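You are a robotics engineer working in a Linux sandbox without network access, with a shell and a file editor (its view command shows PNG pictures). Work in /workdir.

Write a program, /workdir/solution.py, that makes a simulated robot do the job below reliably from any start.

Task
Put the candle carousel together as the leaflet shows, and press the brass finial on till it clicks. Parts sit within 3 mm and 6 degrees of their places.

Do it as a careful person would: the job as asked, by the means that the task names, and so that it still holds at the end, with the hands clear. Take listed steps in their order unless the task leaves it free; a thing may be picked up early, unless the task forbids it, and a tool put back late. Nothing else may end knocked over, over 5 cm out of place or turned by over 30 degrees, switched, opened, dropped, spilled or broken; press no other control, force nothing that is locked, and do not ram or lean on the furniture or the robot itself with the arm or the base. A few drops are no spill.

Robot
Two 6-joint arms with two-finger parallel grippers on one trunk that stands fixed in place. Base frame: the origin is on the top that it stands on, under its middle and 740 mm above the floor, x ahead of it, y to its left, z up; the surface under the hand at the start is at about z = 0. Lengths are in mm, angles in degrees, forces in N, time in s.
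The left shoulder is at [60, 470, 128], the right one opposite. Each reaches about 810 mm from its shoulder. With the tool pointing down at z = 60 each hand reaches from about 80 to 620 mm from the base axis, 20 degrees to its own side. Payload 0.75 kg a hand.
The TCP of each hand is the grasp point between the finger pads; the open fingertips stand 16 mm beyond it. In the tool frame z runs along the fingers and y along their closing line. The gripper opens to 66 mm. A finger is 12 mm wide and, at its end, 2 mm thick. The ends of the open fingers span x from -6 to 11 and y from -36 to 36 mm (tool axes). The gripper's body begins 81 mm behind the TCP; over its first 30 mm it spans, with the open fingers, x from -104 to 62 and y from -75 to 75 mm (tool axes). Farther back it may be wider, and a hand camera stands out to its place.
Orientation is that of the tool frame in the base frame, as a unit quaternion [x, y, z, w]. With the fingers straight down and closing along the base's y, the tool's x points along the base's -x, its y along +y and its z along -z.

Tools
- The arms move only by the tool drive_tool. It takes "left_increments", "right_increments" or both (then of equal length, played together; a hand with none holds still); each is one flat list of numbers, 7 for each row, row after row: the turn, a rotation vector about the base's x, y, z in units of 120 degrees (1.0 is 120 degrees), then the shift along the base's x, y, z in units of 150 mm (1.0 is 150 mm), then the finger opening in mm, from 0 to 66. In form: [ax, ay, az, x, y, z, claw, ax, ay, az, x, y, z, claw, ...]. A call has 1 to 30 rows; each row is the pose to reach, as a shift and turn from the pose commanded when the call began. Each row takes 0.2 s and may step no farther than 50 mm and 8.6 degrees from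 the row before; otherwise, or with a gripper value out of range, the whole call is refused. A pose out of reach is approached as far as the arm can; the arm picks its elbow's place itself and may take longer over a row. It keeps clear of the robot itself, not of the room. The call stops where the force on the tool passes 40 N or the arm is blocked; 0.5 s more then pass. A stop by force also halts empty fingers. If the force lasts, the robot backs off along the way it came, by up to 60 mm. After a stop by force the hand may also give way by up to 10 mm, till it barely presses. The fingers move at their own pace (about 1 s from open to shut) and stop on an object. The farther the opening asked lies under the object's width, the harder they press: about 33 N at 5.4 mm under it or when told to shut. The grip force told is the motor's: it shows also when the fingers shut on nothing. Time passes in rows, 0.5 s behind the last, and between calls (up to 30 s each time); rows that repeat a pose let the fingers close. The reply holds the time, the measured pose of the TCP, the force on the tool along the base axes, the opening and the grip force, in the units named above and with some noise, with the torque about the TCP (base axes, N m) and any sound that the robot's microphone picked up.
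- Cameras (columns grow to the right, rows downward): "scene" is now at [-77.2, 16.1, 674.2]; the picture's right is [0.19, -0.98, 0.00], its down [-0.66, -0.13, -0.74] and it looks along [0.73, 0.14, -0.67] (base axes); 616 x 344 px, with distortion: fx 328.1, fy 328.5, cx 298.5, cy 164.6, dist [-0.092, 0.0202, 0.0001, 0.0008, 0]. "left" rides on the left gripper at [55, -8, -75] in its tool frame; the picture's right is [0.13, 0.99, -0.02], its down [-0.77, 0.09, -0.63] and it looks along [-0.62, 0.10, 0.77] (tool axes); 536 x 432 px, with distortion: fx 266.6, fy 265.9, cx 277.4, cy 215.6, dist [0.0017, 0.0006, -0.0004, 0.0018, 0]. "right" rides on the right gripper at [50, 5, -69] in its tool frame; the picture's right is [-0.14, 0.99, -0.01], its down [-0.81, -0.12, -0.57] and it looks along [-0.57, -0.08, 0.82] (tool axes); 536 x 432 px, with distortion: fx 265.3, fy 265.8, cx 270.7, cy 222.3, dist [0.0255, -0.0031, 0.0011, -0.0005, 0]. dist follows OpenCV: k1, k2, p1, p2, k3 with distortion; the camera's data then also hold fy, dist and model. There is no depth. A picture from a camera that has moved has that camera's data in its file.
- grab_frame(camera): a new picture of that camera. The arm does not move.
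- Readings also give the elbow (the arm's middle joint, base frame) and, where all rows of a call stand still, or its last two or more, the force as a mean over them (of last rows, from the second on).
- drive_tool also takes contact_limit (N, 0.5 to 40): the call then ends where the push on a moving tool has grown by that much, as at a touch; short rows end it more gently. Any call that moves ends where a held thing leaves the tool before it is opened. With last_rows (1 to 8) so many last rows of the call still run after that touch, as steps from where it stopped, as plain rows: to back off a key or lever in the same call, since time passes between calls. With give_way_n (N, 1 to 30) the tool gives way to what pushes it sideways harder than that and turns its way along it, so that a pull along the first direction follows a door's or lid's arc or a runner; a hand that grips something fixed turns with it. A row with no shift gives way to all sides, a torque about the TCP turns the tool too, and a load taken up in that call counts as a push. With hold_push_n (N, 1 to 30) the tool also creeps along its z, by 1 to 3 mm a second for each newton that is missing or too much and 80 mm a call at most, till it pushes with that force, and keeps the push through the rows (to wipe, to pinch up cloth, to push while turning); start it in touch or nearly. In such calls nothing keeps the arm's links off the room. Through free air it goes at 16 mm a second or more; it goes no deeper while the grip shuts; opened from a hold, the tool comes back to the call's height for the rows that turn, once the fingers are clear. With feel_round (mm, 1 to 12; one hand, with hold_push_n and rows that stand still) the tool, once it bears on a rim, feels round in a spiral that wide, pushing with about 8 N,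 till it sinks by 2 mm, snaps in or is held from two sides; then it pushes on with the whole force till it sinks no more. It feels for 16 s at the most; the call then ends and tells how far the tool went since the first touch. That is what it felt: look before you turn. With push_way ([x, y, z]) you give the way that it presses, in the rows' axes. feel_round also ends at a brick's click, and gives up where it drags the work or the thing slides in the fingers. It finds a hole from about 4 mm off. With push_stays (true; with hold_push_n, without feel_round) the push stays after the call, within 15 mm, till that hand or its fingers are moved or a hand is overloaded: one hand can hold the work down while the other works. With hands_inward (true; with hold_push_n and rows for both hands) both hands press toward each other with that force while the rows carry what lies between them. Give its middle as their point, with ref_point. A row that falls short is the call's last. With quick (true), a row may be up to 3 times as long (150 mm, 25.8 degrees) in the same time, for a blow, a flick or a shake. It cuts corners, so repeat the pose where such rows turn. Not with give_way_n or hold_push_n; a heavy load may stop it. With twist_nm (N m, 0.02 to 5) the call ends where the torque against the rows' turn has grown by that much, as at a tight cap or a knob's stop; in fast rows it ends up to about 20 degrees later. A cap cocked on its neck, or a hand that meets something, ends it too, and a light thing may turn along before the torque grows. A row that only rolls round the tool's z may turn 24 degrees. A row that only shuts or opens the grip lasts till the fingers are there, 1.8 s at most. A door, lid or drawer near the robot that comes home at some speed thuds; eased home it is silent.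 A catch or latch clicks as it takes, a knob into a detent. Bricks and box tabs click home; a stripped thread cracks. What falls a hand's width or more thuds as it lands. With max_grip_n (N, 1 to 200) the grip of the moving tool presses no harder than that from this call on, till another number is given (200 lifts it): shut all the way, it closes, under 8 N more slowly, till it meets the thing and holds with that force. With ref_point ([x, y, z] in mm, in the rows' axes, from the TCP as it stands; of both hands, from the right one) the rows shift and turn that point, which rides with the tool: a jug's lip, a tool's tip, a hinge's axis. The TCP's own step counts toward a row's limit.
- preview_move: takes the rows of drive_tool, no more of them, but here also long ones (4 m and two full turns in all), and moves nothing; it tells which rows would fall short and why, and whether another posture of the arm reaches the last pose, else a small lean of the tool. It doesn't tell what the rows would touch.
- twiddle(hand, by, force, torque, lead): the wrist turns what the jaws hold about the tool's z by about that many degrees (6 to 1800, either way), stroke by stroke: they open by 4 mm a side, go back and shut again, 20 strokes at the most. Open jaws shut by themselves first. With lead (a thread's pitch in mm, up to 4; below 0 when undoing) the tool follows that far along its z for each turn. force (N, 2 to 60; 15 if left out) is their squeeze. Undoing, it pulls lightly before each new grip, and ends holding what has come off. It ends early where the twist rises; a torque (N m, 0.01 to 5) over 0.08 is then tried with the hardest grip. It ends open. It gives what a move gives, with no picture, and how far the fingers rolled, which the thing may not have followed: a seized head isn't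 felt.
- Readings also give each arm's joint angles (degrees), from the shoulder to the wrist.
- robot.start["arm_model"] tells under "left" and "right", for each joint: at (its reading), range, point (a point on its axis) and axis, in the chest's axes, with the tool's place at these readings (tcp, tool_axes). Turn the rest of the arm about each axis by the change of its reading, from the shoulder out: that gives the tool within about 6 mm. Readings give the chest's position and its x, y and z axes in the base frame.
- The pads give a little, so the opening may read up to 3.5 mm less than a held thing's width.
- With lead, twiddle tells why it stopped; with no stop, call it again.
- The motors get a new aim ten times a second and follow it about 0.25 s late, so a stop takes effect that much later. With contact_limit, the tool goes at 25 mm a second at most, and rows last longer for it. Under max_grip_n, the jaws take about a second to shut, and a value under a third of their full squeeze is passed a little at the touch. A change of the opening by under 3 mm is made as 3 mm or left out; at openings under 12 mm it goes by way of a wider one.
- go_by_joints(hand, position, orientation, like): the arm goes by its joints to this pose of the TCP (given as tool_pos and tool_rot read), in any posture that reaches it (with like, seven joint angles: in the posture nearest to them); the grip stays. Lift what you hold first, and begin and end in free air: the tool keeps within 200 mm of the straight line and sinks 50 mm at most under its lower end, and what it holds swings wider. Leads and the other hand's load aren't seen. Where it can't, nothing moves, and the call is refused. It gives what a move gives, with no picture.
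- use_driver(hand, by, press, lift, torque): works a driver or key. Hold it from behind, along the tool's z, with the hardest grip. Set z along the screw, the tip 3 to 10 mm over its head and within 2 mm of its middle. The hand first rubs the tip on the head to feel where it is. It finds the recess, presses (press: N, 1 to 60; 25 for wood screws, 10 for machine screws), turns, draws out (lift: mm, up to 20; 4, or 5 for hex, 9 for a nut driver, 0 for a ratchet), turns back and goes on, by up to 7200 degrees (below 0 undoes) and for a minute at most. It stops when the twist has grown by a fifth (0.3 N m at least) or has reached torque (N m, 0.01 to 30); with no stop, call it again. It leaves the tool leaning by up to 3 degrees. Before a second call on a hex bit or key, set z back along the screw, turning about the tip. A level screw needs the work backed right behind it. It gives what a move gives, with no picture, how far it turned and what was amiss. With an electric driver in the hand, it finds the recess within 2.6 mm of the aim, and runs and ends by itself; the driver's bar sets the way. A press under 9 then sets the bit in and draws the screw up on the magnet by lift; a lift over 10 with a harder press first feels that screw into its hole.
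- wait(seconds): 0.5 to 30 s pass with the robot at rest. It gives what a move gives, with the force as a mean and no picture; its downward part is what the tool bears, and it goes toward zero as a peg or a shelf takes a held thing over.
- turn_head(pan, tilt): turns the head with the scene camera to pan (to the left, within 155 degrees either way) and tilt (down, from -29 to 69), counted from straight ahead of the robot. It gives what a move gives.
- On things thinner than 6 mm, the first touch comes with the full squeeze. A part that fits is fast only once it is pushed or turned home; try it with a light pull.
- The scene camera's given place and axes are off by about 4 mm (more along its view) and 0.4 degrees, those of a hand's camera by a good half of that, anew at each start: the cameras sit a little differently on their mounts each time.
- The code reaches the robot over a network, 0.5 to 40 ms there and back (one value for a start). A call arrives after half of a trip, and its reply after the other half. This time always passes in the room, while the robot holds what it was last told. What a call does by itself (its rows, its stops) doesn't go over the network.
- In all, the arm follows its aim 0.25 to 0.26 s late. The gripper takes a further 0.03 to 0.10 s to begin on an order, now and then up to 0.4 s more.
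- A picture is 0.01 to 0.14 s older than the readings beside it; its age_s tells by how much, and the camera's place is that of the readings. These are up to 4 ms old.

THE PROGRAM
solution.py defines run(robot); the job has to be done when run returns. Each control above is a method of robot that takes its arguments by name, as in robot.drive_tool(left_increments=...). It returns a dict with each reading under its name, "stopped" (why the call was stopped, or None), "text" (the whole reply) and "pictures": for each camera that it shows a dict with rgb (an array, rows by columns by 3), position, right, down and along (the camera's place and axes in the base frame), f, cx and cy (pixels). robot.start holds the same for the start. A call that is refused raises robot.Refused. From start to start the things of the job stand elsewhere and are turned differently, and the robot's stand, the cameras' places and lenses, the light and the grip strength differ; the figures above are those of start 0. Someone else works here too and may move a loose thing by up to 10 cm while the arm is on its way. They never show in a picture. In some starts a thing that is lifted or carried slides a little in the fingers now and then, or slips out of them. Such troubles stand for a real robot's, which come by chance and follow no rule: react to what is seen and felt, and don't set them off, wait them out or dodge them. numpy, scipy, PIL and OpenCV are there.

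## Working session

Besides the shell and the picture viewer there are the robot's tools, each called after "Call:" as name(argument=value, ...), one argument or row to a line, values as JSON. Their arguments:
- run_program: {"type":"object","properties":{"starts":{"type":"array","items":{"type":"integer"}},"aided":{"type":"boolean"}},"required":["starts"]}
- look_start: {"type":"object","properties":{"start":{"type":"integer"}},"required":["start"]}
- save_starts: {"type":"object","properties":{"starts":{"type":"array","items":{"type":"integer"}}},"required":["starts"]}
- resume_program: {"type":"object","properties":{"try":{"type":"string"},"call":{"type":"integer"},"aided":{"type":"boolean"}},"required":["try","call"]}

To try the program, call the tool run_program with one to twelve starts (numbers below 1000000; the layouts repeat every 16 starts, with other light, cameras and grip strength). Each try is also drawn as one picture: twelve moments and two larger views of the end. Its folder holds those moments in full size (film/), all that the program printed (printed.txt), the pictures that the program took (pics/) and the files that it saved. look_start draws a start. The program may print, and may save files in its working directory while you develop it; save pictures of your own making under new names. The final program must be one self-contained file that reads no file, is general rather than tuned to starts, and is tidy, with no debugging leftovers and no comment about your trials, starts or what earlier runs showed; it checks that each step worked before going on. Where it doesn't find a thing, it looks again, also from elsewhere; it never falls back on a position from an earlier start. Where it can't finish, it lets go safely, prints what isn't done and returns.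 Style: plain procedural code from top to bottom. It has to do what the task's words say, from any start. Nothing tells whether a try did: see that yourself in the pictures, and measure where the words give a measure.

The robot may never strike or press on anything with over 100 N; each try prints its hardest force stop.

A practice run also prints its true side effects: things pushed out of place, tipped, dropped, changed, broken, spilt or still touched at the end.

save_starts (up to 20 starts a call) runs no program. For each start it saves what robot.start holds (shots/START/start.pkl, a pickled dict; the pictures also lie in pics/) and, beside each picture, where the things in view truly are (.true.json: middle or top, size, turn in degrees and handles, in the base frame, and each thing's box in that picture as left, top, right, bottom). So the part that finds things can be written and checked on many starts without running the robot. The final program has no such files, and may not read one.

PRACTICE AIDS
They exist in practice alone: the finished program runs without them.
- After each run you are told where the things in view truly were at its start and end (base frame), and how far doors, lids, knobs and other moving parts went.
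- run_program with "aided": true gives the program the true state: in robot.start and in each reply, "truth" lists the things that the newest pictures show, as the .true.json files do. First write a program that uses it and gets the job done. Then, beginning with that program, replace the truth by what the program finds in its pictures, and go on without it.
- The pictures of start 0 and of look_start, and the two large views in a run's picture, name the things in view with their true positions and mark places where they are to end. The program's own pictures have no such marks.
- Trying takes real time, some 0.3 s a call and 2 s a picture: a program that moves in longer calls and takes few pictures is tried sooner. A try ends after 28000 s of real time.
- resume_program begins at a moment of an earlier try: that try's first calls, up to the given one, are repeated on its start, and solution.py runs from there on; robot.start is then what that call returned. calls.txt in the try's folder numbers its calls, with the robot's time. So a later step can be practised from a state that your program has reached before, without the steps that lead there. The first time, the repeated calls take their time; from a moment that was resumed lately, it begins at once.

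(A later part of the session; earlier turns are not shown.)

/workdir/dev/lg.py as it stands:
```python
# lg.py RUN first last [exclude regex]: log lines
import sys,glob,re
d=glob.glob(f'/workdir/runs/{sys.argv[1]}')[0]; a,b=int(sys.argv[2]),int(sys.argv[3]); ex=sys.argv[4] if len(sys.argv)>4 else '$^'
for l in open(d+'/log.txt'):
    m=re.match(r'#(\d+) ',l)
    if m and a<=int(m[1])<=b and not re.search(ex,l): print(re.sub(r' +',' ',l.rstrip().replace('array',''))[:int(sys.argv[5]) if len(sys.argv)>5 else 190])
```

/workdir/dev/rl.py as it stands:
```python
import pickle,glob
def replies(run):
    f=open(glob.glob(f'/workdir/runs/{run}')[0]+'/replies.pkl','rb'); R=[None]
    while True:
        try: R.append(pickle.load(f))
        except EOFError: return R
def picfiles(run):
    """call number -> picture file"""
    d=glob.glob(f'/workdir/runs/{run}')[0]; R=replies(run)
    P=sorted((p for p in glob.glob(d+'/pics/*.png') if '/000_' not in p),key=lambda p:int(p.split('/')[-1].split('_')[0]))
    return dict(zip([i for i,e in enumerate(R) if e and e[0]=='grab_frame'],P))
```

```bash
cd /workdir && python3 dev/lg.py 030_start149 985 1150 'line_up|travel|track base|track spindle|track hub|grab' 210 | head -190
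```

```text
#995 enter [0. 0. 0.] [-0.19 0.73 -8.38] F [-6.1, 8.7, -3.4]
#997 still base 0.77 138
#997 spin base 0.00 0.38 0.38
#997 spin spindle -2.00 0.13 0.11
#997 track tree False 0.00 0 [-0. 0. 0. -0. -0. -0.]
#997 track toadstool True 0.70 27 [-0. -0.02 -0. -0.01 -0.03 0.11]
#997 spin hub 0.00 0.71 0.71
#997 track vane True 0.78 233 [ 0.33 -0.35 0.7 1.05 0.21 0.54]
#997 track vane True 0.87 186 [ 0.36 0.13 -0.07 0.61 0.72 0.79]
#997 track vane True 0.69 106 [0.23 0.34 0.51 0.4 0.01 0.66]
#997 track vane True 0.80 133 [0.41 0.26 0.19 1.88 1.29 0.53]
#997 track vane True 0.84 188 [ 0.48 -0.08 0.64 0.6 0.2 -0.19]
#997 twin vane -0.16
#997 track vane True 0.68 170 [ 0.11 -0.03 0.03 -0.07 -0.03 0.06]
#997 entered [ 0.22 0.71 -8.16] 0.72
#998 glide left [-0. 0. -8.] err [-1.21 0.19 1.16] F [6.7, -10.8, 3.3]
#1000 still base 0.78 157
#1000 spin base 0.00 0.37 0.37
#1000 spin spindle -2.00 0.11 0.08
#1000 track tree False 0.00 0 [ 0. 0. 0. 0. -0. 0.]
#1000 track toadstool True 0.70 28 [-0.12 0.22 0. -0.07 -0.1 -0.3 ]
#1000 spin hub 0.00 0.69 0.69
#1000 track vane True 0.73 223 [0.26 0.14 0.83 0.83 0.07 0.9 ]
#1000 track vane True 0.83 196 [ 0.39 -0.3 -0.01 0.92 1.11 -0.24]
#1000 track vane True 0.64 125 [ 0.14 0.3 0.22 0.25 -0.02 0.22]
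#1000 track vane True 0.77 141 [0.29 0.33 0.16 1.92 1.45 0.69]
#1000 track vane True 0.84 179 [ 0.52 -0.21 0.45 0.83 0.47 -0.28]
#1000 twin vane -0.16
#1000 track vane True 0.72 158 [-0.01 0.01 0. 0.01 0.01 0.01]
#1000 sunk [ 0.08 0.66 -0.14] F [6.7, -10.8, 3.3]
#1003 glide left [-14. 21. 50.] err [0.52 0.42 2.91] F [0.3, -0.4, -3.8]
#1005 still base 0.73 189
#1005 spin base 0.00 0.41 0.41
#1005 spin spindle -2.00 0.12 0.08
#1005 track tree True 0.86 12 [-0.12 0.05 0.01 0.11 -0.18 -0.2 ]
#1005 track toadstool True 0.75 26 [-0.1 0.21 0.01 -0.11 -0.07 -0.27]
#1005 spin hub 0.00 0.80 0.80
#1005 track vane True 0.75 372 [ 0.46 -0.07 0.49 0.62 -0.64 0.77]
#1005 track vane True 0.81 239 [ 0.34 0.53 0.39 0.69 -0.38 0.86]
#1005 track vane True 0.74 116 [0.22 0.16 0.31 0.86 0.01 0.08]
#1005 track vane True 0.77 144 [0.29 0.01 0.32 2.04 0.53 0.66]
#1005 track vane True 0.76 281 [ 0.62 -0.15 0.45 0.77 -0.52 -0.14]
#1005 twin vane -0.11
#1005 track vane True 0.77 198 [-0.71 0.34 3.61 -0.12 5.39 0.63]
#1005 settle vane [0.77 0.47 0.61] 2.49 0.03
#1005 twin vane -0.16
#1005 track vane True 0.81 194 [ 0.52 0.36 0.09 0.54 -0.51 0.06]
#1005 settled 0.65
#1005 PLACED vane True
#1005 === step 44 t 1375.70 real 2381 cpu 382 size 100.68 seated 19 unknown []
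#1005 PICK finial left [391. 341. 6.] 4.45 [ 5. 13. 130. -55. 50. -59.] tilt 48.00 [-0. 0. 25.77] 39.54 7.18 32.00
#1007 swing left [ 5. 6. 128. -49. 56. -69.] err [ 0.06 0.06 0.1 -0.05 0.2 0.2 ]
#1008 track finial True 0.91 66 [ 0.27 -0.38 0.81 -0.14 -0.03 1.24]
#1009 glide left [ 1. 1. -41.] err [-2.58 0.11 -2.39] F [1.4, 0.8, 2.1]
#1010 track finial True 0.87 70 [ 0.47 -0.5 -0.02 -0.24 0.22 4.35]
#1011 glide left [ 3. 0. -5.] err [ 3.07 0.09 -0.35] F [-4.6, 1.1, 3.1]
#1015 gap 20.20 21.54
#1016 glide left [ 0. 0. 22.] err [1.43 0.38 0.53] F [-0.1, -0.4, -4.3]
#1017 glide left [-0. 0. 14.] err [ 0.13 0.87 -0.28] F [-0.3, -0.2, -4.5]
#1017 === step 45 t 1393.50 real 2396 cpu 383 size 100.68 seated 19 unknown []
#1018 track finial True 0.71 67 [-0.15 -0.01 0.12 -0.03 -0.46 0.21]
#1018 PLACE finial spindle [419. -93. 165.] 1.22 [-57. 35. 56. -1. 43. -1.] 18.34 31.89
#1019 swing right [ 29. -8. 109. 39. 57. 63.] err [-0.03 0.17 -0.1 0.4 -0.22 0.21]
#1020 still base 0.74 174
#1020 spin base 0.00 0.56 0.56
#1020 spin spindle -54.00 0.12 0.06
#1020 track tree False 0.00 0 [0. 0. 0. 0. 0. 0.]
#1020 track toadstool False 0.00 0 [ 0. 0. -0. 0. 0. -0.]
#1020 spin hub 0.00 0.54 0.54
#1020 track vane True 0.77 97 [ 0.4 -0.19 0.39 -1.29 0.14 -0.5 ]
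#1020 track vane True 0.66 141 [ 0.13 0.08 0.5 0.79 -0.37 0.53]
#1020 track vane True 0.77 198 [-0.18 0.4 -0.14 -0.44 -0.51 0.47]
#1020 track vane True 0.74 133 [ 0.16 0.36 0.32 0.97 -0.62 0.13]
#1020 track vane True 0.71 59 [ 0.28 -0.25 0.18 0.68 -0.25 -0.73]
#1020 track vane True 0.69 164 [ 0.05 -0.53 -0.07 0.57 0.55 -1.45]
#1021 swing left [-50. 29. 52. -2. 52. -66.] err [ 0.07 0.09 0.39 -0.05 -0.63 -0.29]
#1022 swing left [-57. 36. 45. -1. 52. -1.] err [-0.03 2.3 -1.26 0.22 0.91 -0.63]
#1024 still base 0.74 178
#1024 spin base 0.00 0.53 0.53
#1024 spin spindle -52.00 0.08 0.03
#1024 track tree False 0.00 0 [ 0. -0. 0. -0. 0. -0.]
#1024 track toadstool False 0.00 0 [ 0. 0. 0. -0. 0. -0.]
#1024 spin hub 0.00 0.62 0.62
#1024 track vane True 0.76 97 [ 0.43 0.04 0.54 -2.03 0.48 -0.61]
#1024 track vane True 0.69 42 [ 0.34 -0.22 0.54 1.02 -0.04 0.19]
#1024 track vane True 0.75 337 [ 0.39 0.54 0.3 1.3 -0.66 0.47]
#1024 track vane True 0.72 169 [ 0.15 0.22 0.29 0.25 -0.54 0. ]
#1024 track vane True 0.74 217 [ 0.49 -0.37 0.13 0.8 -0.14 -0.47]
#1024 track vane True 0.67 162 [ 0.15 -0.45 -0.12 0.43 0.52 -1.36]
#1024 track finial True 0.66 112 [ 0. 0.18 -0.07 0.48 0.04 -0.18]
#1025 glide left [-2. 3. -1.] err [ 0.49 0.54 -2.6 ] F [6.4, -12.1, 2.1]
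#1026 glide left [-1. -1. -4.] err [-0.24 -0.27 1.32] F [6.3, -10.2, 2.5]
#1028 still base 0.76 179
#1028 spin base 0.00 0.53 0.53
#1028 spin spindle -52.00 0.07 0.03
#1028 track tree False 0.00 0 [ 0. 0. 0. 0. 0. -0.]
#1028 track toadstool False 0.00 0 [-0. 0. 0. -0. -0. 0.]
#1028 spin hub 0.00 0.64 0.64
#1028 track vane True 0.77 106 [ 0.3 0.22 0.68 -1.73 0.48 -0.44]
#1028 track vane True 0.81 44 [ 0.34 -0.29 0.41 -3.18 0.51 -0.72]
#1028 track vane True 0.77 363 [ 0.44 0.48 0.38 0.52 -0.76 0.4 ]
#1028 track vane True 0.72 146 [ 0.2 0.22 0.24 0.66 -0.16 0.22]
#1028 track vane True 0.83 176 [ 0.47 -0.27 0.11 1.01 0.27 -0.22]
#1028 track vane True 0.67 180 [ 0.48 -0.19 0.14 0.4 -0.39 -0.66]
#1028 track finial True 0.57 115 [ 0.14 -0.06 -0.02 -0.09 -0.32 0.24]
#1041 enter [0. 0. 0.] [ 0.72 0.32 -8.17] F [-3.0, 5.3, 0.2]
#1043 still base 0.73 177
#1043 spin base 0.00 0.56 0.56
#1043 spin spindle -52.00 0.07 0.02
#1043 track tree False 0.00 0 [ 0. -0. 0. -0. -0. -0.]
#1043 track toadstool False 0.00 0 [ 0. 0. 0. 0. 0. -0.]
#1043 spin hub 0.00 0.55 0.55
#1043 track vane True 0.75 83 [ 0.53 0.03 0.36 -0.9 0.22 -1.03]
#1043 track vane True 0.82 69 [ 0.77 -0.32 0.29 -0.63 -0.07 -0.39]
#1043 track vane True 0.75 337 [ 0.43 0.25 0.33 0.49 -0.29 0.17]
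#1043 track vane True 0.71 125 [ 0.25 0.28 0.16 0.68 -0.19 -0.04]
#1043 track vane True 0.81 153 [ 0.4 -0.06 0.19 1.15 0.36 -0.53]
#1043 track vane True 0.62 211 [ 0.55 -0.37 0.12 0.71 -0.62 -0.55]
#1043 track finial True 0.67 89 [ 0.06 0.04 -0.03 -0.07 -0.03 0. ]
#1043 entered [ 0.5 0.43 -8.33] 0.98
#1044 glide left [-0. 0. -5.] err [ 1.03 -1.38 2.53] F [4.2, -8.5, 7.5]
#1046 still base 0.70 176
#1046 spin base 0.00 0.55 0.55
#1046 spin spindle -56.00 0.06 0.01
#1046 track tree False 0.00 0 [-0. 0. 0. -0. 0. -0.]
#1046 track toadstool False 0.00 0 [-0. 0. 0. -0. -0. -0.]
#1046 spin hub -2.00 0.60 0.57
#1046 track vane True 0.67 86 [ 0.21 -0.03 0.24 -1.42 0.74 -1.09]
#1046 track vane True 0.79 72 [ 0.66 -0.32 0.44 -1.32 -0.27 -0.78]
#1046 track vane True 0.77 324 [0.22 0.39 0.13 0.37 0.11 0.8 ]
#1046 track vane True 0.72 131 [ 0.21 0.4 0.29 1.44 -0.1 0.22]
#1046 track vane True 0.78 130 [ 0.34 0.16 0.24 1.61 0.19 -0.74]
#1046 track vane True 0.66 220 [ 0.58 -0.31 0.09 0.49 -0.48 -0.74]
#1046 track finial True 0.67 75 [ 0.05 0.07 -0. 0.14 -0.11 -0.25]
#1046 sunk [0.56 0.79 1.01] F [4.2, -8.5, 7.5]
#1049 still base 0.71 176
#1049 spin base 0.00 0.55 0.55
#1049 spin spindle -60.00 0.06 0.01
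#1049 track tree False 0.00 0 [ 0. -0. 0. 0. -0. 0.]
#1049 track toadstool False 0.00 0 [ 0. -0. 0. 0. 0. 0.]
#1049 spin hub -2.00 0.59 0.56
#1049 track vane True 0.69 86 [ 0.43 -0.19 0.26 -1.36 0.25 -1.01]
#1049 track vane True 0.77 73 [ 0.63 -0.34 0.24 -1.29 0.41 -1.45]
#1049 track vane True 0.75 323 [ 0.27 0.46 0.17 0.2 -0.1 0.68]
#1049 track vane True 0.73 134 [ 0.23 0.36 0.25 1.3 -0.15 0.17]
#1049 track vane True 0.81 125 [ 0.39 0.16 0.14 1.59 0.35 -0.87]
#1049 track vane True 0.66 219 [ 0.58 -0.3 0.09 0.4 -0.56 -0.8 ]
#1049 track finial True 0.64 75 [ 0.04 0.03 0.01 -0.02 -0.13 -0.15]
#1049 sunk [0.78 0.58 0.81] F [4.3, -5.8, 16.6]
#1052 still base 0.72 176
#1052 spin base 0.00 0.54 0.54
#1052 spin spindle -56.00 0.06 0.01
#1052 track tree False 0.00 0 [ 0. 0. 0. -0. 0. -0.]
#1052 track toadstool False 0.00 0 [ 0. 0. 0. 0. -0. 0.]
#1052 spin hub -2.00 0.60 0.53
#1052 track vane True 0.80 82 [ 0.33 -0.2 0.22 -0.97 0.13 -1.12]
#1052 track vane True 0.78 73 [ 0.59 -0.36 0.24 -0.97 0.28 -1.33]
#1052 track vane True 0.73 324 [ 0.22 0.47 0.09 0.32 -0.07 0.71]
#1052 track vane True 0.73 131 [0.21 0.36 0.25 1.02 0.03 0.24]
#1052 track vane True 0.80 128 [ 0.37 0.07 0.11 1.57 0.27 -0.8 ]
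#1052 track vane True 0.65 218 [ 0.54 -0.33 0.09 0.34 -0.53 -0.75]
#1052 track finial True 0.69 78 [-0.03 0. -0.02 -0.17 -0.08 -0.14]
#1052 sunk [0.4 0.38 0.57] F [0.7, -0.6, 18.0]
#1055 still base 0.73 177
#1055 spin base 0.00 0.55 0.55
#1055 spin spindle -56.00 0.07 0.01
#1055 track tree False 0.00 0 [ 0. 0. 0. -0. 0. 0.]
#1055 track toadstool False 0.00 0 [ 0. 0. -0. 0. -0. 0.]
#1055 spin hub 0.00 0.53 0.53
#1055 track vane True 0.75 78 [ 0.2 0.3 0.49 -0.64 -0.48 -1.41]
#1055 track vane True 0.79 74 [ 0.17 -0.66 0.38 -0.63 0.51 -2.6 ]
#1055 track vane True 0.74 329 [ 0.43 0.23 0.34 0.04 -0.17 0.03]
#1055 track vane True 0.74 123 [ 0.29 0.23 0.21 0.85 0.32 -0.29]
#1055 track vane True 0.78 118 [ 0.27 -0.29 0.17 1.11 0.44 -0.78]
#1055 track vane True 0.66 219 [ 0.6 -0.11 0.32 -0.55 -1.02 -0.83]
#1055 track finial True 0.62 75 [ 0.07 -0.04 0.04 -0.04 -0.37 -0.38]
#1055 sunk [ 0.17 0.5 -0.14] F [-1.7, 2.2, 20.0]
#1058 still base 0.73 176
#1058 spin base 0.00 0.54 0.54
#1058 spin spindle -52.00 0.08 0.04
#1058 track tree False 0.00 0 [ 0. 0. 0. -0. 0. 0.]
#1058 track toadstool False 0.00 0 [ 0. -0. 0. -0. -0. 0.]
#1058 spin hub -2.00 0.58 0.52
#1058 track vane True 0.76 77 [ 0.31 0.31 0.51 -0.98 -0.23 -0.61]
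#1058 track vane True 0.78 76 [ 0.08 -0.66 0.29 -0.98 0.83 -2.59]
#1058 track vane True 0.72 324 [ 0.34 0.36 0.32 0. -0.2 0.61]
#1058 track vane True 0.77 122 [ 0.29 0.25 0.17 0.57 0.08 -0.02]
#1058 track vane True 0.84 113 [ 0.28 -0.23 0.28 1.6 0.61 -0.44]
#1058 track vane True 0.61 217 [ 0.57 -0.25 0.31 0.36 -0.8 -0.43]
#1058 track finial True 0.70 72 [-0.1 0.06 -0. 0.13 0.25 -0.26]
```

```bash
cd /workdir && ls runs/030_start149 | head -30; ls runs/030_start149 | wc -l; cat dev/sn.py; cat dev/pv.py; cat dev/head.py
```

```text
calls.txt
film
film.png
log.txt
motion.pkl
pics
printed.txt
replies.pkl
snaps.pkl
solution.py
world_0057_survey.pkl
world_0539_survey.pkl
world_1148_trouble.pkl
world_1160_survey.pkl
world_1200_survey.pkl
world_1286_survey.pkl
world_1325_trouble.pkl
world_1338_survey.pkl
world_1388_survey.pkl
world_1474_survey.pkl
world_1489_trouble.pkl
world_1500_survey.pkl
world_1554_survey.pkl
world_1646_survey.pkl
world_1711_trouble.pkl
world_1723_survey.pkl
world_1743_trouble.pkl
world_1756_survey.pkl
world_1813_survey.pkl
world_1826_trouble.pkl
42
# sn.py RUN:call,call RUN:call ... : snapshots -> tmp/a.png
import pickle,cv2,numpy as np,sys,glob
T=[]
for a in sys.argv[1:]:
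    run,calls=a.split(':'); calls=[int(c) for c in calls.split(',')]; f=open(glob.glob(f'/workdir/runs/*{run}')[-1]+'/snaps.pkl','rb'); S=[]
    while True:
        try: S.append(pickle.load(f))
        except EOFError: break
    for c in calls:
        s=min((s for s in S if s[1]!='survey'),key=lambda s:abs(s[0]-c)); im=cv2.imdecode(np.frombuffer(s[3],np.uint8),1); T+=np.split(im,im.shape[1]//320,1)
n=min(4,len(T)); T+=[T[0]*0]*(-len(T)%n); cv2.imwrite('/workdir/tmp/a.png',np.vstack([np.hstack(T[i:i+n]) for i in range(0,len(T),n)]))
# pv.py RUN call... : raw pictures (hand cameras turned upright) -> tmp/a.png
import sys,cv2,numpy as np; sys.path.insert(0,'/workdir/dev')
from rl import *
P=picfiles(sys.argv[1]); ims=[]
for c in map(int,sys.argv[2:]):
    c=min(P,key=lambda k:abs(k-c)); im=cv2.imread(P[c])
    im=cv2.resize(im,(536,432)) if 'scene' in P[c] else im[::-1,::-1].copy(); cv2.putText(im,str(c),(3,14),0,.5,(0,255,255)); ims.append(im)
n=min(3,len(ims)); ims+=[ims[0]*0]*(-len(ims)%n); cv2.imwrite('/workdir/tmp/a.png',np.vstack([np.hstack(ims[i:i+n]) for i in range(0,len(ims),n)]))


# ---- dev aids
import pickle,time,sys
np.set_printoptions(precision=2,suppress=True,linewidth=250)
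DEV=Record(log=None,calls=0,pics=0,t=0,snaps=0,motion=[],replies=None,t0=time.time(),steps=0)
def note(*a):
    if DEV.log is None: DEV.log=open('log.txt','w')
    if a[0]=='motion': DEV.motion.append(a[1:]); return
    print(f'#{DEV.calls}',*[f'{x:.2f}' if isinstance(x,(float,np.floating)) else x for x in a],file=DEV.log,flush=True)
def watched(robot):
    DEV.replies=open('replies.pkl','wb')
    def wrap_(name):
        def call(**kw):
            DEV.calls+=1
            try: r=getattr(robot,name)(**kw)
            except robot.Refused as e: pickle.dump((name,kw,str(e)),DEV.replies); raise
            DEV.t=r.get('t',DEV.t)
            ex=[l for l in r.get('text','').split('\n') if l and not l.startswith(('left_','right_','chest','head','t:')) and 'allow a turn' not in l]
            if ex and name!='grab_frame': note('  text',ex)
            slim=dict(r); slim['pictures']={k:{a:b for a,b in p.items() if a!='rgb'} for k,p in r.get('pictures',{}).items()}; name=='grab_frame' or slim.pop('truth',None)
            pickle.dump((name,kw,slim),DEV.replies); DEV.replies.flush(); return r
        return call
    return Record(start=robot.start,Refused=robot.Refused,**{n:wrap_(n) for n in('drive_tool','go_by_joints','grab_frame','wait','turn_head')})
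def snapshot(world,tag,views,part=None):
    ims=[]
    for view in views:
        im=np.ascontiguousarray(view.picture['rgb'][...,::-1]); H,W=im.shape[:2]; mid=np.array([W/2,H/2]); k=.75; size=(400,320)
        if part is not None:
            Q=apply(inverse(place_of(view)),(middle_of(part)+place_of(part)[:3,3])/2); mid=project(view,Q); k=min(4,320/(2*(part.shape.radius*.8+20)*view.picture['f']/max(Q[2],30))); size=(320,320)
        if view.arm is not None: k=-k
        A=np.array([[k,0,size[0]/2-k*mid[0]],[0,k,size[1]/2-k*mid[1]]]); im=cv2.warpAffine(im,A,size,flags=cv2.INTER_CUBIC)
        for t in [b for b in world.bodies if b.known and b.name!='leaflet' and (part is None or norm(middle_of(b)-middle_of(part))<b.shape.radius+part.shape.radius+10)]:
            for p in project(view,apply(inverse(place_of(view))@place_of(t),t.shape.point[showing(world,view,t,200)])):
                cv2.circle(im,tuple(((A@np.r_[p,1])*16).round().astype(int).tolist()),8,(0,255,0) if t is part or part is None and t.name not in FURNITURE else (255,120,0),-1,cv2.LINE_AA,4)
        cv2.putText(im,f'{DEV.calls} {tag}',(3,14),0,.5,(0,255,255),1); ims.append(im)
    if len(ims)>4: ims+=[ims[0]*0]*(-len(ims)%4); im=np.vstack([np.hstack(ims[i:i+4]) for i in range(0,len(ims),4)])
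    else: im=np.hstack(ims)
    with open('snaps.pkl','ab') as f: pickle.dump((DEV.calls,tag,part and part.name,cv2.imencode('.jpg',im,[1,88])[1].tobytes()),f)
def dump(world,tag,views=()):
    r,world.robot=world.robot,None; keep=[(v.light,v.grain,v.colours) for v in world.views]; asp={n:f.aspects for n,f in world.shapes.items()}
    for v in world.views: v.light=v.grain=v.colours=None
    pickle.dump((world,list(views)),open(f'world_{DEV.calls:04d}_{tag}.pkl','wb')); world.robot=r
    for v,k in zip(world.views,keep): v.light,v.grain,v.colours=k
def checkpoint(world):
    DEV.steps+=1
    note('=== step',DEV.steps,'t',DEV.t,'real',round(time.time()-DEV.t0),'cpu',round(time.process_time()),'size',world.size*100,'seated',sum(bool(p.seat) for p in world.parts),'unknown',[b.name for b in world.bodies if not b.known])
    pickle.dump(DEV.motion,open('motion.pkl','wb'))
    if DEV.steps>LIMIT: raise Trouble('limit')
LIMIT=999
```

```bash
cd /workdir && python3 dev/lg.py 030_start149 1046 1165 'spin |track vane|track tree|track toad|still |twin' 230 | head -90; cat dev/src/75_motion*
```

```text
#1046 track spindle True 0.90 46 [ 0.12 -0.32 0.06 0.08 0.58 0.06]
#1046 track hub True 0.85 34 [ 2.35 1.02 -0.01 -1.82 0.76 -0.24]
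#1046 track finial True 0.67 75 [ 0.05 0.07 -0. 0.14 -0.11 -0.25]
#1046 sunk [0.56 0.79 1.01] F [4.2, -8.5, 7.5]
#1049 track spindle True 0.90 46 [ 0.17 -0.31 0.04 0.12 0.81 0.03]
#1049 track hub True 0.83 33 [ 2.23 1.31 0. -1.58 0.64 -0.03]
#1049 track finial True 0.64 75 [ 0.04 0.03 0.01 -0.02 -0.13 -0.15]
#1049 sunk [0.78 0.58 0.81] F [4.3, -5.8, 16.6]
#1052 track spindle True 0.93 46 [ 0.25 -0.31 0.01 0.32 0.66 0.15]
#1052 track hub True 0.84 33 [ 1.67 1.14 0.02 -1.38 0.27 -0.14]
#1052 track finial True 0.69 78 [-0.03 0. -0.02 -0.17 -0.08 -0.14]
#1052 sunk [0.4 0.38 0.57] F [0.7, -0.6, 18.0]
#1055 track spindle True 0.96 45 [ 0.26 -0.25 -0.01 0.33 0.56 0.16]
#1055 track hub True 0.85 44 [ 1.27 1.81 -0.29 -0.55 0.2 0.59]
#1055 track finial True 0.62 75 [ 0.07 -0.04 0.04 -0.04 -0.37 -0.38]
#1055 sunk [ 0.17 0.5 -0.14] F [-1.7, 2.2, 20.0]
#1058 track spindle True 0.92 46 [ 0.31 -0.23 -0.03 0.23 0.57 0.16]
#1058 track hub True 0.85 46 [ 0.25 1.83 -0.29 -0.59 -0.17 -0.11]
#1058 track finial True 0.70 72 [-0.1 0.06 -0. 0.13 0.25 -0.26]
#1058 sunk [ 0.03 0.35 -0.21] F [-1.4, 3.0, 22.0]
#1062 glide left [-0. 0. 49.] err [ 0.85 -0.24 -0.61] F [-6.7, 10.3, -4.8]
#1064 track spindle True 0.90 45 [ 0.33 -0.3 -0.01 0.36 0.61 0.07]
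#1064 track hub True 0.47 34 [ 1.35 1.08 0.02 -1.34 -0.1 -0.06]
#1064 track hub True 0.78 26 [ 0.13 0.03 0.03 0.09 -0.15 -0.28]
#1064 track finial True 0.58 58 [-1.1 1.77 4.98 -3.45 2.15 -2.73]
#1064 settle finial [-3.71 -2.7 -3.47] 5.04 -0.00
#1064 track finial True 0.68 76 [-0.17 0.16 3.67 0.23 -0.41 0.34]
#1064 settled 0.16
#1064 PLACED finial False
#1064 === step 46 t 1443.50 real 2521 cpu 397 size 100.60 seated 19 unknown []
#1064 PICK finial right [419. -93. 165.] 4.99 [ 42. 23. 64. 11. 79. -43.] tilt 18.00 [ 0. 0. 25.75] 47.53 12.46 32.00
#1065 swing left [ 0. -29. 108. 0. 81. 0.] err [ 0.15 -0.07 0.05 -0.09 -0.1 0.28]
#1068 swing right [ 42. 25. 52. 11. 89. -40.] err [ 0.04 -0.23 0.29 0.09 -0.3 0.05]
#1069 track finial True 0.76 49 [ 0.15 0.78 2.16 0.15 -0.06 -0.02]
#1070 glide right [ 1. -0. -39.] err [-0.56 0.2 1.05] F [8.2, 7.3, 2.9]
#1071 track finial True 0.70 61 [-0.7 -0.57 -1.24 -0.14 0.44 0.79]
#1072 glide right [ 0. 0. -9.] err [ 0.58 -0.11 1.26] F [8.2, 7.3, 2.7]
#1074 line_up 2 [-0.2 -0.23 0.44]
#1075 gap 20.40 21.53
#1076 glide right [ 0. 0. 22.] err [ 0.39 0.73 -2.11] F [-8.4, -6.9, -8.0]
#1077 glide right [-0. -4. 28.] err [ 1.05 -0.8 -2.7 ] F [-8.7, -6.9, -8.6]
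#1077 === step 47 t 1465.50 real 2548 cpu 400 size 100.60 seated 19 unknown []
#1078 track finial True 0.61 67 [ 0.01 -0. 0.08 0.13 0.22 -0.06]
#1078 PLACE finial spindle [419. -94. 165.] 1.22 [ 43. 25. 62. 8. 81. -33.] 18.43 32.00
#1079 swing left [-48. 11. 92. -34. 33. -1.] err [-0.07 -0. -0.01 0.47 -0.11 -0.64]
#1080 track spindle True 0.64 14 [-0.53 0.1 -0.2 2.07 -2.98 -0.05]
#1080 track hub False 0.31 37 [ 0. 0. 0. -0. 0. 0.]
#1081 swing right [ 43. 26. 50. 8. 90. -31.] err [-0.02 -0.08 0.45 0.07 -0.41 -0.06]
#1083 track spindle False 0.15 50 [ 0. 0. -0. -0. 0. 0.]
#1083 track hub False 0.09 70 [ 0. -0. -0. 0. 0. 0.]
#1083 track finial True 0.63 111 [-0. -0.03 -0.16 -0.15 -0.13 0.48]
#1084 glide right [ 1. -0. -19.] err [ 0.3 -0.18 -5.28] F [8.0, 8.5, 1.3]
#1086 track spindle False 0.13 15 [ 0. 0. 0. 0. -0. -0.]
#1086 track hub False 0.15 69 [ 0. -0. -0. 0. -0. -0.]
#1086 track finial True 0.62 118 [-0.02 0.12 0.07 0.1 0.13 -0.03]
#1100 line_up 13 [-0.34 0.21 0.62]
#1101 enter [0. 0. 0.] [-0.93 0.91 7.3 ] F [-2.3, -2.7, 10.1]
#1102 enter [0. 0. 0.] [-3.2 3.06 7.36] F [-5.5, -4.9, 10.0]
#1103 glide right [0. 0. 6.] err [ 0.46 0.73 -6.21] F [-7.3, -6.8, -5.6]
#1104 glide right [-3. -3. -2.] err [-0.97 -0.81 1.76] F [4.8, 3.9, 0.2]
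#1106 track spindle False 0.20 26 [ 0. -0. 0. -0. -0. 0.]
#1106 track hub False 0.18 76 [ 0. 0. 0. -0. 0. 0.]
#1106 track finial True 0.61 115 [-0.07 0.01 0.03 -0.02 0.28 0.07]
#1112 line_up 6 [-0.28 -0.08 1.27]
#1113 enter [0. 0. 0.] [-0.73 0.59 6.94] F [-4.2, -3.6, 10.7]
#1114 enter [0. 0. 0.] [-3.13 2. 6.85] F [-3.7, -4.1, 11.8]
#1115 glide right [0. 0. 6.] err [ 0.98 0.82 -5.97] F [-7.7, -7.3, -6.7]
#1117 track spindle False 0.24 40 [0. 0. 0. 0. 0. 0.]
#1117 track hub False 0.12 76 [ 0. -0. 0. 0. 0. -0.]
#1117 track finial True 0.57 113 [-0.11 0.14 -0.14 0.3 0.3 -0.1 ]
#1129 line_up 12 [ 0.03 -0.29 1.25]
#1130 enter [0.4 0. 0. ] [-1.74 1.13 -8.16] F [2.0, 1.9, 1.6]
#1132 track spindle True 0.56 15 [-0.64 -0.38 0.07 0.84 -0.82 -0.16]
#1132 track hub True 0.51 75 [-0.03 0.68 1.39 -5.71 2.28 -1.4 ]
#1132 track finial True 0.72 86 [ 0.05 -0.01 -0.06 -0.1 -0.21 -0.34]
#1132 entered [ 0.09 0.27 -9.75] 0.48
#1133 glide right [-0. -0. -4.] err [-0.99 -1.07 -0.47] F [7.5, 7.6, 3.0]
#1135 track spindle True 0.70 19 [ 0.05 -0.39 0.01 0.65 -0.2 -0.05]
#1135 track hub True 0.82 75 [ 0.6 1.33 -0.17 -1.24 0.01 -0.69]
#1135 track finial True 0.70 85 [ 0.05 -0.05 0.01 -0.13 -0.14 -0.24]
#1135 sunk [-0.15 0.35 0.1 ] F [7.5, 7.6, 3.0]
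#1138 track spindle True 0.79 21 [-0.04 -0.08 0.03 0.9 0.49 0.02]
#1138 track hub True 0.78 73 [ 1.18 2.04 -0.31 -1.73 0.32 -0.29]
#1138 track finial True 0.68 88 [ 0.16 -0.08 -0.05 -0.22 -0.38 -0.24]
#1138 sunk [0.17 0.63 0.14] F [4.6, 3.7, 19.2]
#1141 track spindle True 0.76 23 [ 0.03 -0.12 0.03 0.28 -0.17 -0.14]
#1141 track hub True 0.83 75 [-0.1 0.38 -0.23 -0.65 -0.38 -0.22]
#1141 track finial True 0.71 85 [ 0.1 -0.04 -0. -0.08 -0.24 0.03]
#1141 sunk [-0.24 0.27 0.15] F [5.5, 5.8, 24.0]
#1144 track spindle True 0.73 38 [ 0.2 -0.04 0.01 -0.12 0.24 -0.14]
# ---------------------------------------------------------------- moving the arms
# Friction gives each joint some play: it follows its aim only once that leads by enough. Both the middle and the
# width of the play grow with the weight that the joint bears. Figures are in degrees and N m, one for each joint.

WEIGHTS = ((1, (20, 0, 200), 7.8), (2, (0, 0, 150), 7.4), (5, (-9, 0, -111), 8.3))  # link, where on it, N
SAG = np.array([0, 0.147, 0.11, 0.7, 0.2, 0])
PLAY, PLAY_BY_WEIGHT = np.array([0.15, 0.3, 0.5, 0.25, 0.25, 0.22]), np.array([0, 0.1, 0, 0, 0, 0])
DROOP = np.array([0, 0.32, 0, 0, 0, 0])
SCATTER = np.array([0.07, 0.11, 0.15, 0.15, 0.16, 0.14])
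STIFFNESS = np.array([2.5, 6, 6.5, 1.2, 3.7, 0.2])


def lag(arm, joints, sides):
    """How far the joints stand from their aims after moving up (side 1) or down (-1), or in the middle of their play (0)."""
    chain = frames(arm, joints)
    torques = sum(-weight / 1000 * levers(arm, joints, apply(chain[..., j, :, :], np.array(at)))[..., 2, :] * (np.arange(6) <= j)
                  for j, at, weight in WEIGHTS)
    learnt = arm.lags[0] * (1 - sides) / 2 + arm.lags[1] * (1 + sides) / 2
    return DROOP + SAG * torques - sides * (PLAY + PLAY_BY_WEIGHT * abs(torques)) + learnt


def aim_for(arm, joints, sides):
    return joints - arm.offsets - lag(arm, joints, sides)


def command(world, control, aims, **arguments):
    """Calls the robot, and keeps track of the arms' aims and of their loads."""
    reply = control(**arguments)
    take_readings(world, reply)
    halted = (reply["stopped"] or "commanded pose is now" in reply["text"]
              or any(abs(arm.reading - aim).max() > 25 for arm, aim in aims))
    for arm, aim in aims:
        arm.aim = arm.reading if halted else aim
    for arm in world.arms:
        if arm.load and arm.gap < arm.held_gap / 3:
            lost, arm.load = arm.load, None
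            forget(world, lost)
            raise Trouble(f"the {lost.name} slipped out of the fingers")
    if halted:
        raise Trouble(f"a move stopped short: {reply['stopped']}")
    if "leant on" in reply["text"]:
        raise Trouble("an arm touched something")


def swing(world, arm, joints):
    """A quick move through open space, with all joints turning evenly; in rows where the robot's own way is refused."""
    aim = aim_for(arm, joints, np.sign(joints - posture(arm)))
    tool = frames(arm, aim)[-1]
    try:
        command(world, world.robot.go_by_joints, [(arm, aim)], hand=arm.name, position=tool[:3, 3].tolist(),
                orientation=Rotation.from_matrix(tool[:3, :3]).as_quat().tolist(), like=np.insert(aim * arm.signs, 2, 0).tolist())
    except world.robot.Refused:
        note("REFUSED swing", posture(arm).round(), joints.round())  # DEV
        drive(world, arm, np.linspace(arm.aim, aim, int(abs(aim - arm.aim).max() / 3) + 2)[1:])
    note("swing", arm.name, joints.round(), "err", posture(arm) - joints)  # DEV


def play(world, tracks):
    """One call with a row for each aim, for one arm or for both."""
    options = {}
    for arm, aims in tracks:
        start, tools = frames(arm, arm.aim)[-1], frames(arm, aims)[:, -1]
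        turns = Rotation.from_matrix(tools[:, :3, :3] @ start[:3, :3].T).as_rotvec(degrees=True)
        rows = np.c_[turns / 120, (tools[:, :3, 3] - start[:3, 3]) / 150, np.full(len(aims), arm.claw)]
        options[arm.name + "_increments"] = rows.round(7).ravel().tolist()
    command(world, world.robot.drive_tool, [(arm, aims[-1]) for arm, aims in tracks], **options)


def drive(world, arm, aims):
    """Plays any number of aims; long steps are cut up."""
    tools = frames(arm, [arm.aim, *aims])[:, -1]
    strides = [max(norm(d[:3]) / 45, norm(d[3:]) / DEG / 8) for d in map(untwist, inverse(tools[:-1]) @ tools[1:])]
    aims = np.vstack([np.linspace(a, b, int(stride) + 2)[1:] for a, b, stride in zip([arm.aim, *aims], aims, strides)])
    for batch in np.array_split(aims, (len(aims) + 29) // 30):
        play(world, [(arm, batch)])


def set_claw(world, arm, opening):
    arm.claw = float(min(opening, 66))
    drive(world, arm, [arm.aim] * 2)


def follow(world, arm, path, freely=True):
    """Leads the joints along postures; those that are to stay rest in the middle of their play. Free moves teach the lags."""
    start = posture(arm)
    path = np.vstack([start, path])
    sides = np.sign(np.diff(path, axis=0)) * (np.ptp(path, axis=0) > 0.02)
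    aims = aim_for(arm, path[1:], sides)
    drive(world, arm, [aim_for(arm, start, 0.7 * sides[0]), *aims, aims[-1]])
    note("motion", arm.name, start, path[-1], posture(arm), sides[-1], arm.reading - arm.aim, len(path), freely)  # DEV
    if freely:
        stuck = (posture(arm) - start) * sides[-1] < 0.03
        surprise = np.clip(posture(arm) - path[-1] - 0.1 * stuck * sides[-1], -0.5, 0.5)
        arm.lags = np.clip(arm.lags + 0.25 * surprise * (sides[-1] == [[-1], [1]]), -0.8, 0.8)


def glide(world, arm, goal, pace=8, freely=True):
    """Moves the tool straight to a pose, by so many millimetres a row."""
    tool = place_of(arm.hand)
    way = untwist(inverse(tool) @ goal)
    rows = int(max(norm(way[:3]), norm(way[3:]) * 150) / pace) + 1
    path = joints_for(arm, tool @ twist(np.linspace(0 * way, way, rows + 1)[1:]), bend_of(posture(arm)))
    if leeway(path).min() < -5 or abs(np.diff([posture(arm), *path], axis=0)).max() > 30:
        raise Trouble(f"a pose is out of the {arm.name} arm's reach")
    follow(world, arm, path, freely)
    note("glide", arm.name, (goal[:3, 3] - tool[:3, 3]).round(), "err", place_of(arm.hand)[:3, 3] - goal[:3, 3], "F", world.reply[arm.name + "_contact_force"])  # DEV


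def line_up(world, arm, goal, tip, within):
    """Brings a point that rides with the tool closely to its place, each time with the few joints that serve best."""
    weights = 1 / errors((within, within, 1.5), 1.0)
    for count in range(14):
        tool = place_of(arm.hand)
        if arm.lift > 9.5:  # it bears on something
            goal = shift(Z * (apply(tool, tip) - apply(goal, tip) + 1.6)) @ goal
        miss = np.r_[apply(goal, tip) - apply(tool, tip), untwist(goal @ inverse(tool))[3:]] * weights
        if max(norm(miss[:2]), abs(miss[2]), norm(miss[3:])) < 1:
            break
        J = weights[:, None] * levers(arm, posture(arm), apply(tool, tip)) * DEG
        choices = np.array(list(product((0, 1), repeat=6))[1:])
        steps = np.linalg.pinv(J * choices[:, None]) @ miss
        costs = ((steps @ J.T - miss) ** 2).sum(1) + 0.3 * choices @ ((J * SCATTER) ** 2).sum(0)
        follow(world, arm, posture(arm) + steps[costs.argmin()])
    note("line_up", count, miss[:3] / weights[:3])  # DEV


def press(world, arm, point, force):
    """Leans on what is under the point with about that force, by giving each joint its share of it."""
    torques = force @ levers(arm, posture(arm), point)[:3] / 1000
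    follow(world, arm, posture(arm) + np.outer((0.5, 1), torques / STIFFNESS), freely=False)


def back_out(world, arm):
    """Leaves a tight spot on a straight way; fingers that aren't to carry anything open first."""
    if not arm.load and not arm.claw:
        set_claw(world, arm, arm.gap + 14)
    room = surroundings(world)
    if clearance(room, arm, posture(arm)[None], bulk_of(arm))[0] < ROOMY - 8:
        room.company = [posture(partner(world, arm))]
        way = way_out(room, arm, posture(arm), bulk_of(arm))
        if np.isfinite(way.joints).all():
            glide(world, arm, tool_at(arm, way.joints))


def travel(world, arm, joints, floor=0):
    """Goes to a posture in the open, round whatever is in the way."""
    if abs(joints - posture(arm)).max() > 0.5:
        back_out(world, arm)
        room = surroundings(world, floor=floor)
        room.company = [posture(partner(world, arm))]
        for stop in route(room, arm, posture(arm), joints, bulk_of(arm)):
            swing(world, arm, stop)


def open_hand(world, arm, opening=66):
    """Sets the fingers of an empty hand, where they have room for it."""
    if not arm.load and arm.claw != opening:
        back_out(world, arm)
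        set_claw(world, arm, opening)


def park(world, arm):
    travel(world, arm, solve(arm, shift(SHOULDERS[arm.name] + [270, 0, 160]) @ pointing(0, 20)))
    open_hand(world, arm)

Exception ignored on flushing sys.stdout:
BrokenPipeError: [Errno 32] Broken pipe
```

```bash
cd /workdir && grep -n "text" runs/030_start149/log.txt | cut -c1-260 | head -30; echo; for s in 148 150 151 155 157 172; do echo == $s; grep -n "text" runs/030_start$s/log.txt | cut -c1-200 | head -10; done; grep -n "clicked" dev/src/*
```

```text
2339:#1148   text ['stops so far: 1, the hardest at 40 N', 'stopped in row 4 (right hand): the force on the tool passed its limit at 40 N (the readings are from after the stop); the commanded pose is now the measured one']
2342:#1149   text ['stops so far: 1, the hardest at 40 N']
2344:#1150   text ['stops so far: 1, the hardest at 40 N']
2346:#1151   text ['heard: pop', 'stops so far: 1, the hardest at 40 N']
2348:#1153   text ['stops so far: 1, the hardest at 40 N']
2353:#1155   text ['stops so far: 1, the hardest at 40 N']
2358:#1157   text ['stops so far: 1, the hardest at 40 N']
2363:#1159   text ['stops so far: 1, the hardest at 40 N']
2410:#1161   text ['stops so far: 1, the hardest at 40 N']
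2412:#1162   text ['stops so far: 1, the hardest at 40 N']
2414:#1164   text ['stops so far: 1, the hardest at 40 N']
2419:#1166   text ['stops so far: 1, the hardest at 40 N']
2424:#1168   text ['stops so far: 1, the hardest at 40 N']
2431:#1170   text ['stops so far: 1, the hardest at 40 N']
2433:#1172   text ['stops so far: 1, the hardest at 40 N']
2438:#1174   text ['stops so far: 1, the hardest at 40 N']
2443:#1176   text ['stops so far: 1, the hardest at 40 N']
2450:#1178   text ['stops so far: 1, the hardest at 40 N']
2452:#1180   text ['stops so far: 1, the hardest at 40 N']
2457:#1182   text ['stops so far: 1, the hardest at 40 N']
2462:#1184   text ['stops so far: 1, the hardest at 40 N']
2468:#1186   text ['stops so far: 1, the hardest at 40 N']
2470:#1188   text ['stops so far: 1, the hardest at 40 N']
2475:#1190   text ['stops so far: 1, the hardest at 40 N']
2480:#1192   text ['stops so far: 1, the hardest at 40 N']
2482:#1193   text ['stops so far: 1, the hardest at 40 N']
2487:#1195   text ['stops so far: 1, the hardest at 40 N']
2492:#1197   text ['stops so far: 1, the hardest at 40 N']
2497:#1199   text ['stops so far: 1, the hardest at 40 N']
2536:#1201   text ['stops so far: 1, the hardest at 40 N']

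== 148
2296:#1215   text ['heard: snap']
== 150
2188:#1077   text ['heard: snap']
== 151
2193:#1151   text ['heard: snap']
== 155
2300:#1185   text ['heard: snap']
== 157
2298:#1261   text ['heard: snap']
== 172
2015:#1117   text ['heard: thud']
2517:#1271   text ['heard: snap']
dev/src/40_estimate.py:95:    world.clicked |= bool(re.search("heard.*(snap|click)", reply["text"]))
dev/src/40_estimate.py:112:                   spread=np.zeros((1 + 6 * SLOTS,) * 2), views=[], table_edges=[], hunches={}, clicked=False,
dev/src/80_looking.py:160:    """Counts a part as fitted if it is so near to the bottom of one of its seats; the finial must have clicked."""
dev/src/80_looking.py:169:            if height_over(seat, part) < within and (part.name != "finial" or world.clicked):
dev/src/90_task.py:138:        if world.clicked if part.name == "finial" else height_over(seat, part) < 1:
dev/src/90_task.py:152:    world.clicked = False
dev/src/90_task.py:300:    print(f"Not fitted: {', '.join(missing)}." if missing else "The carousel is complete and the finial has clicked.")
```

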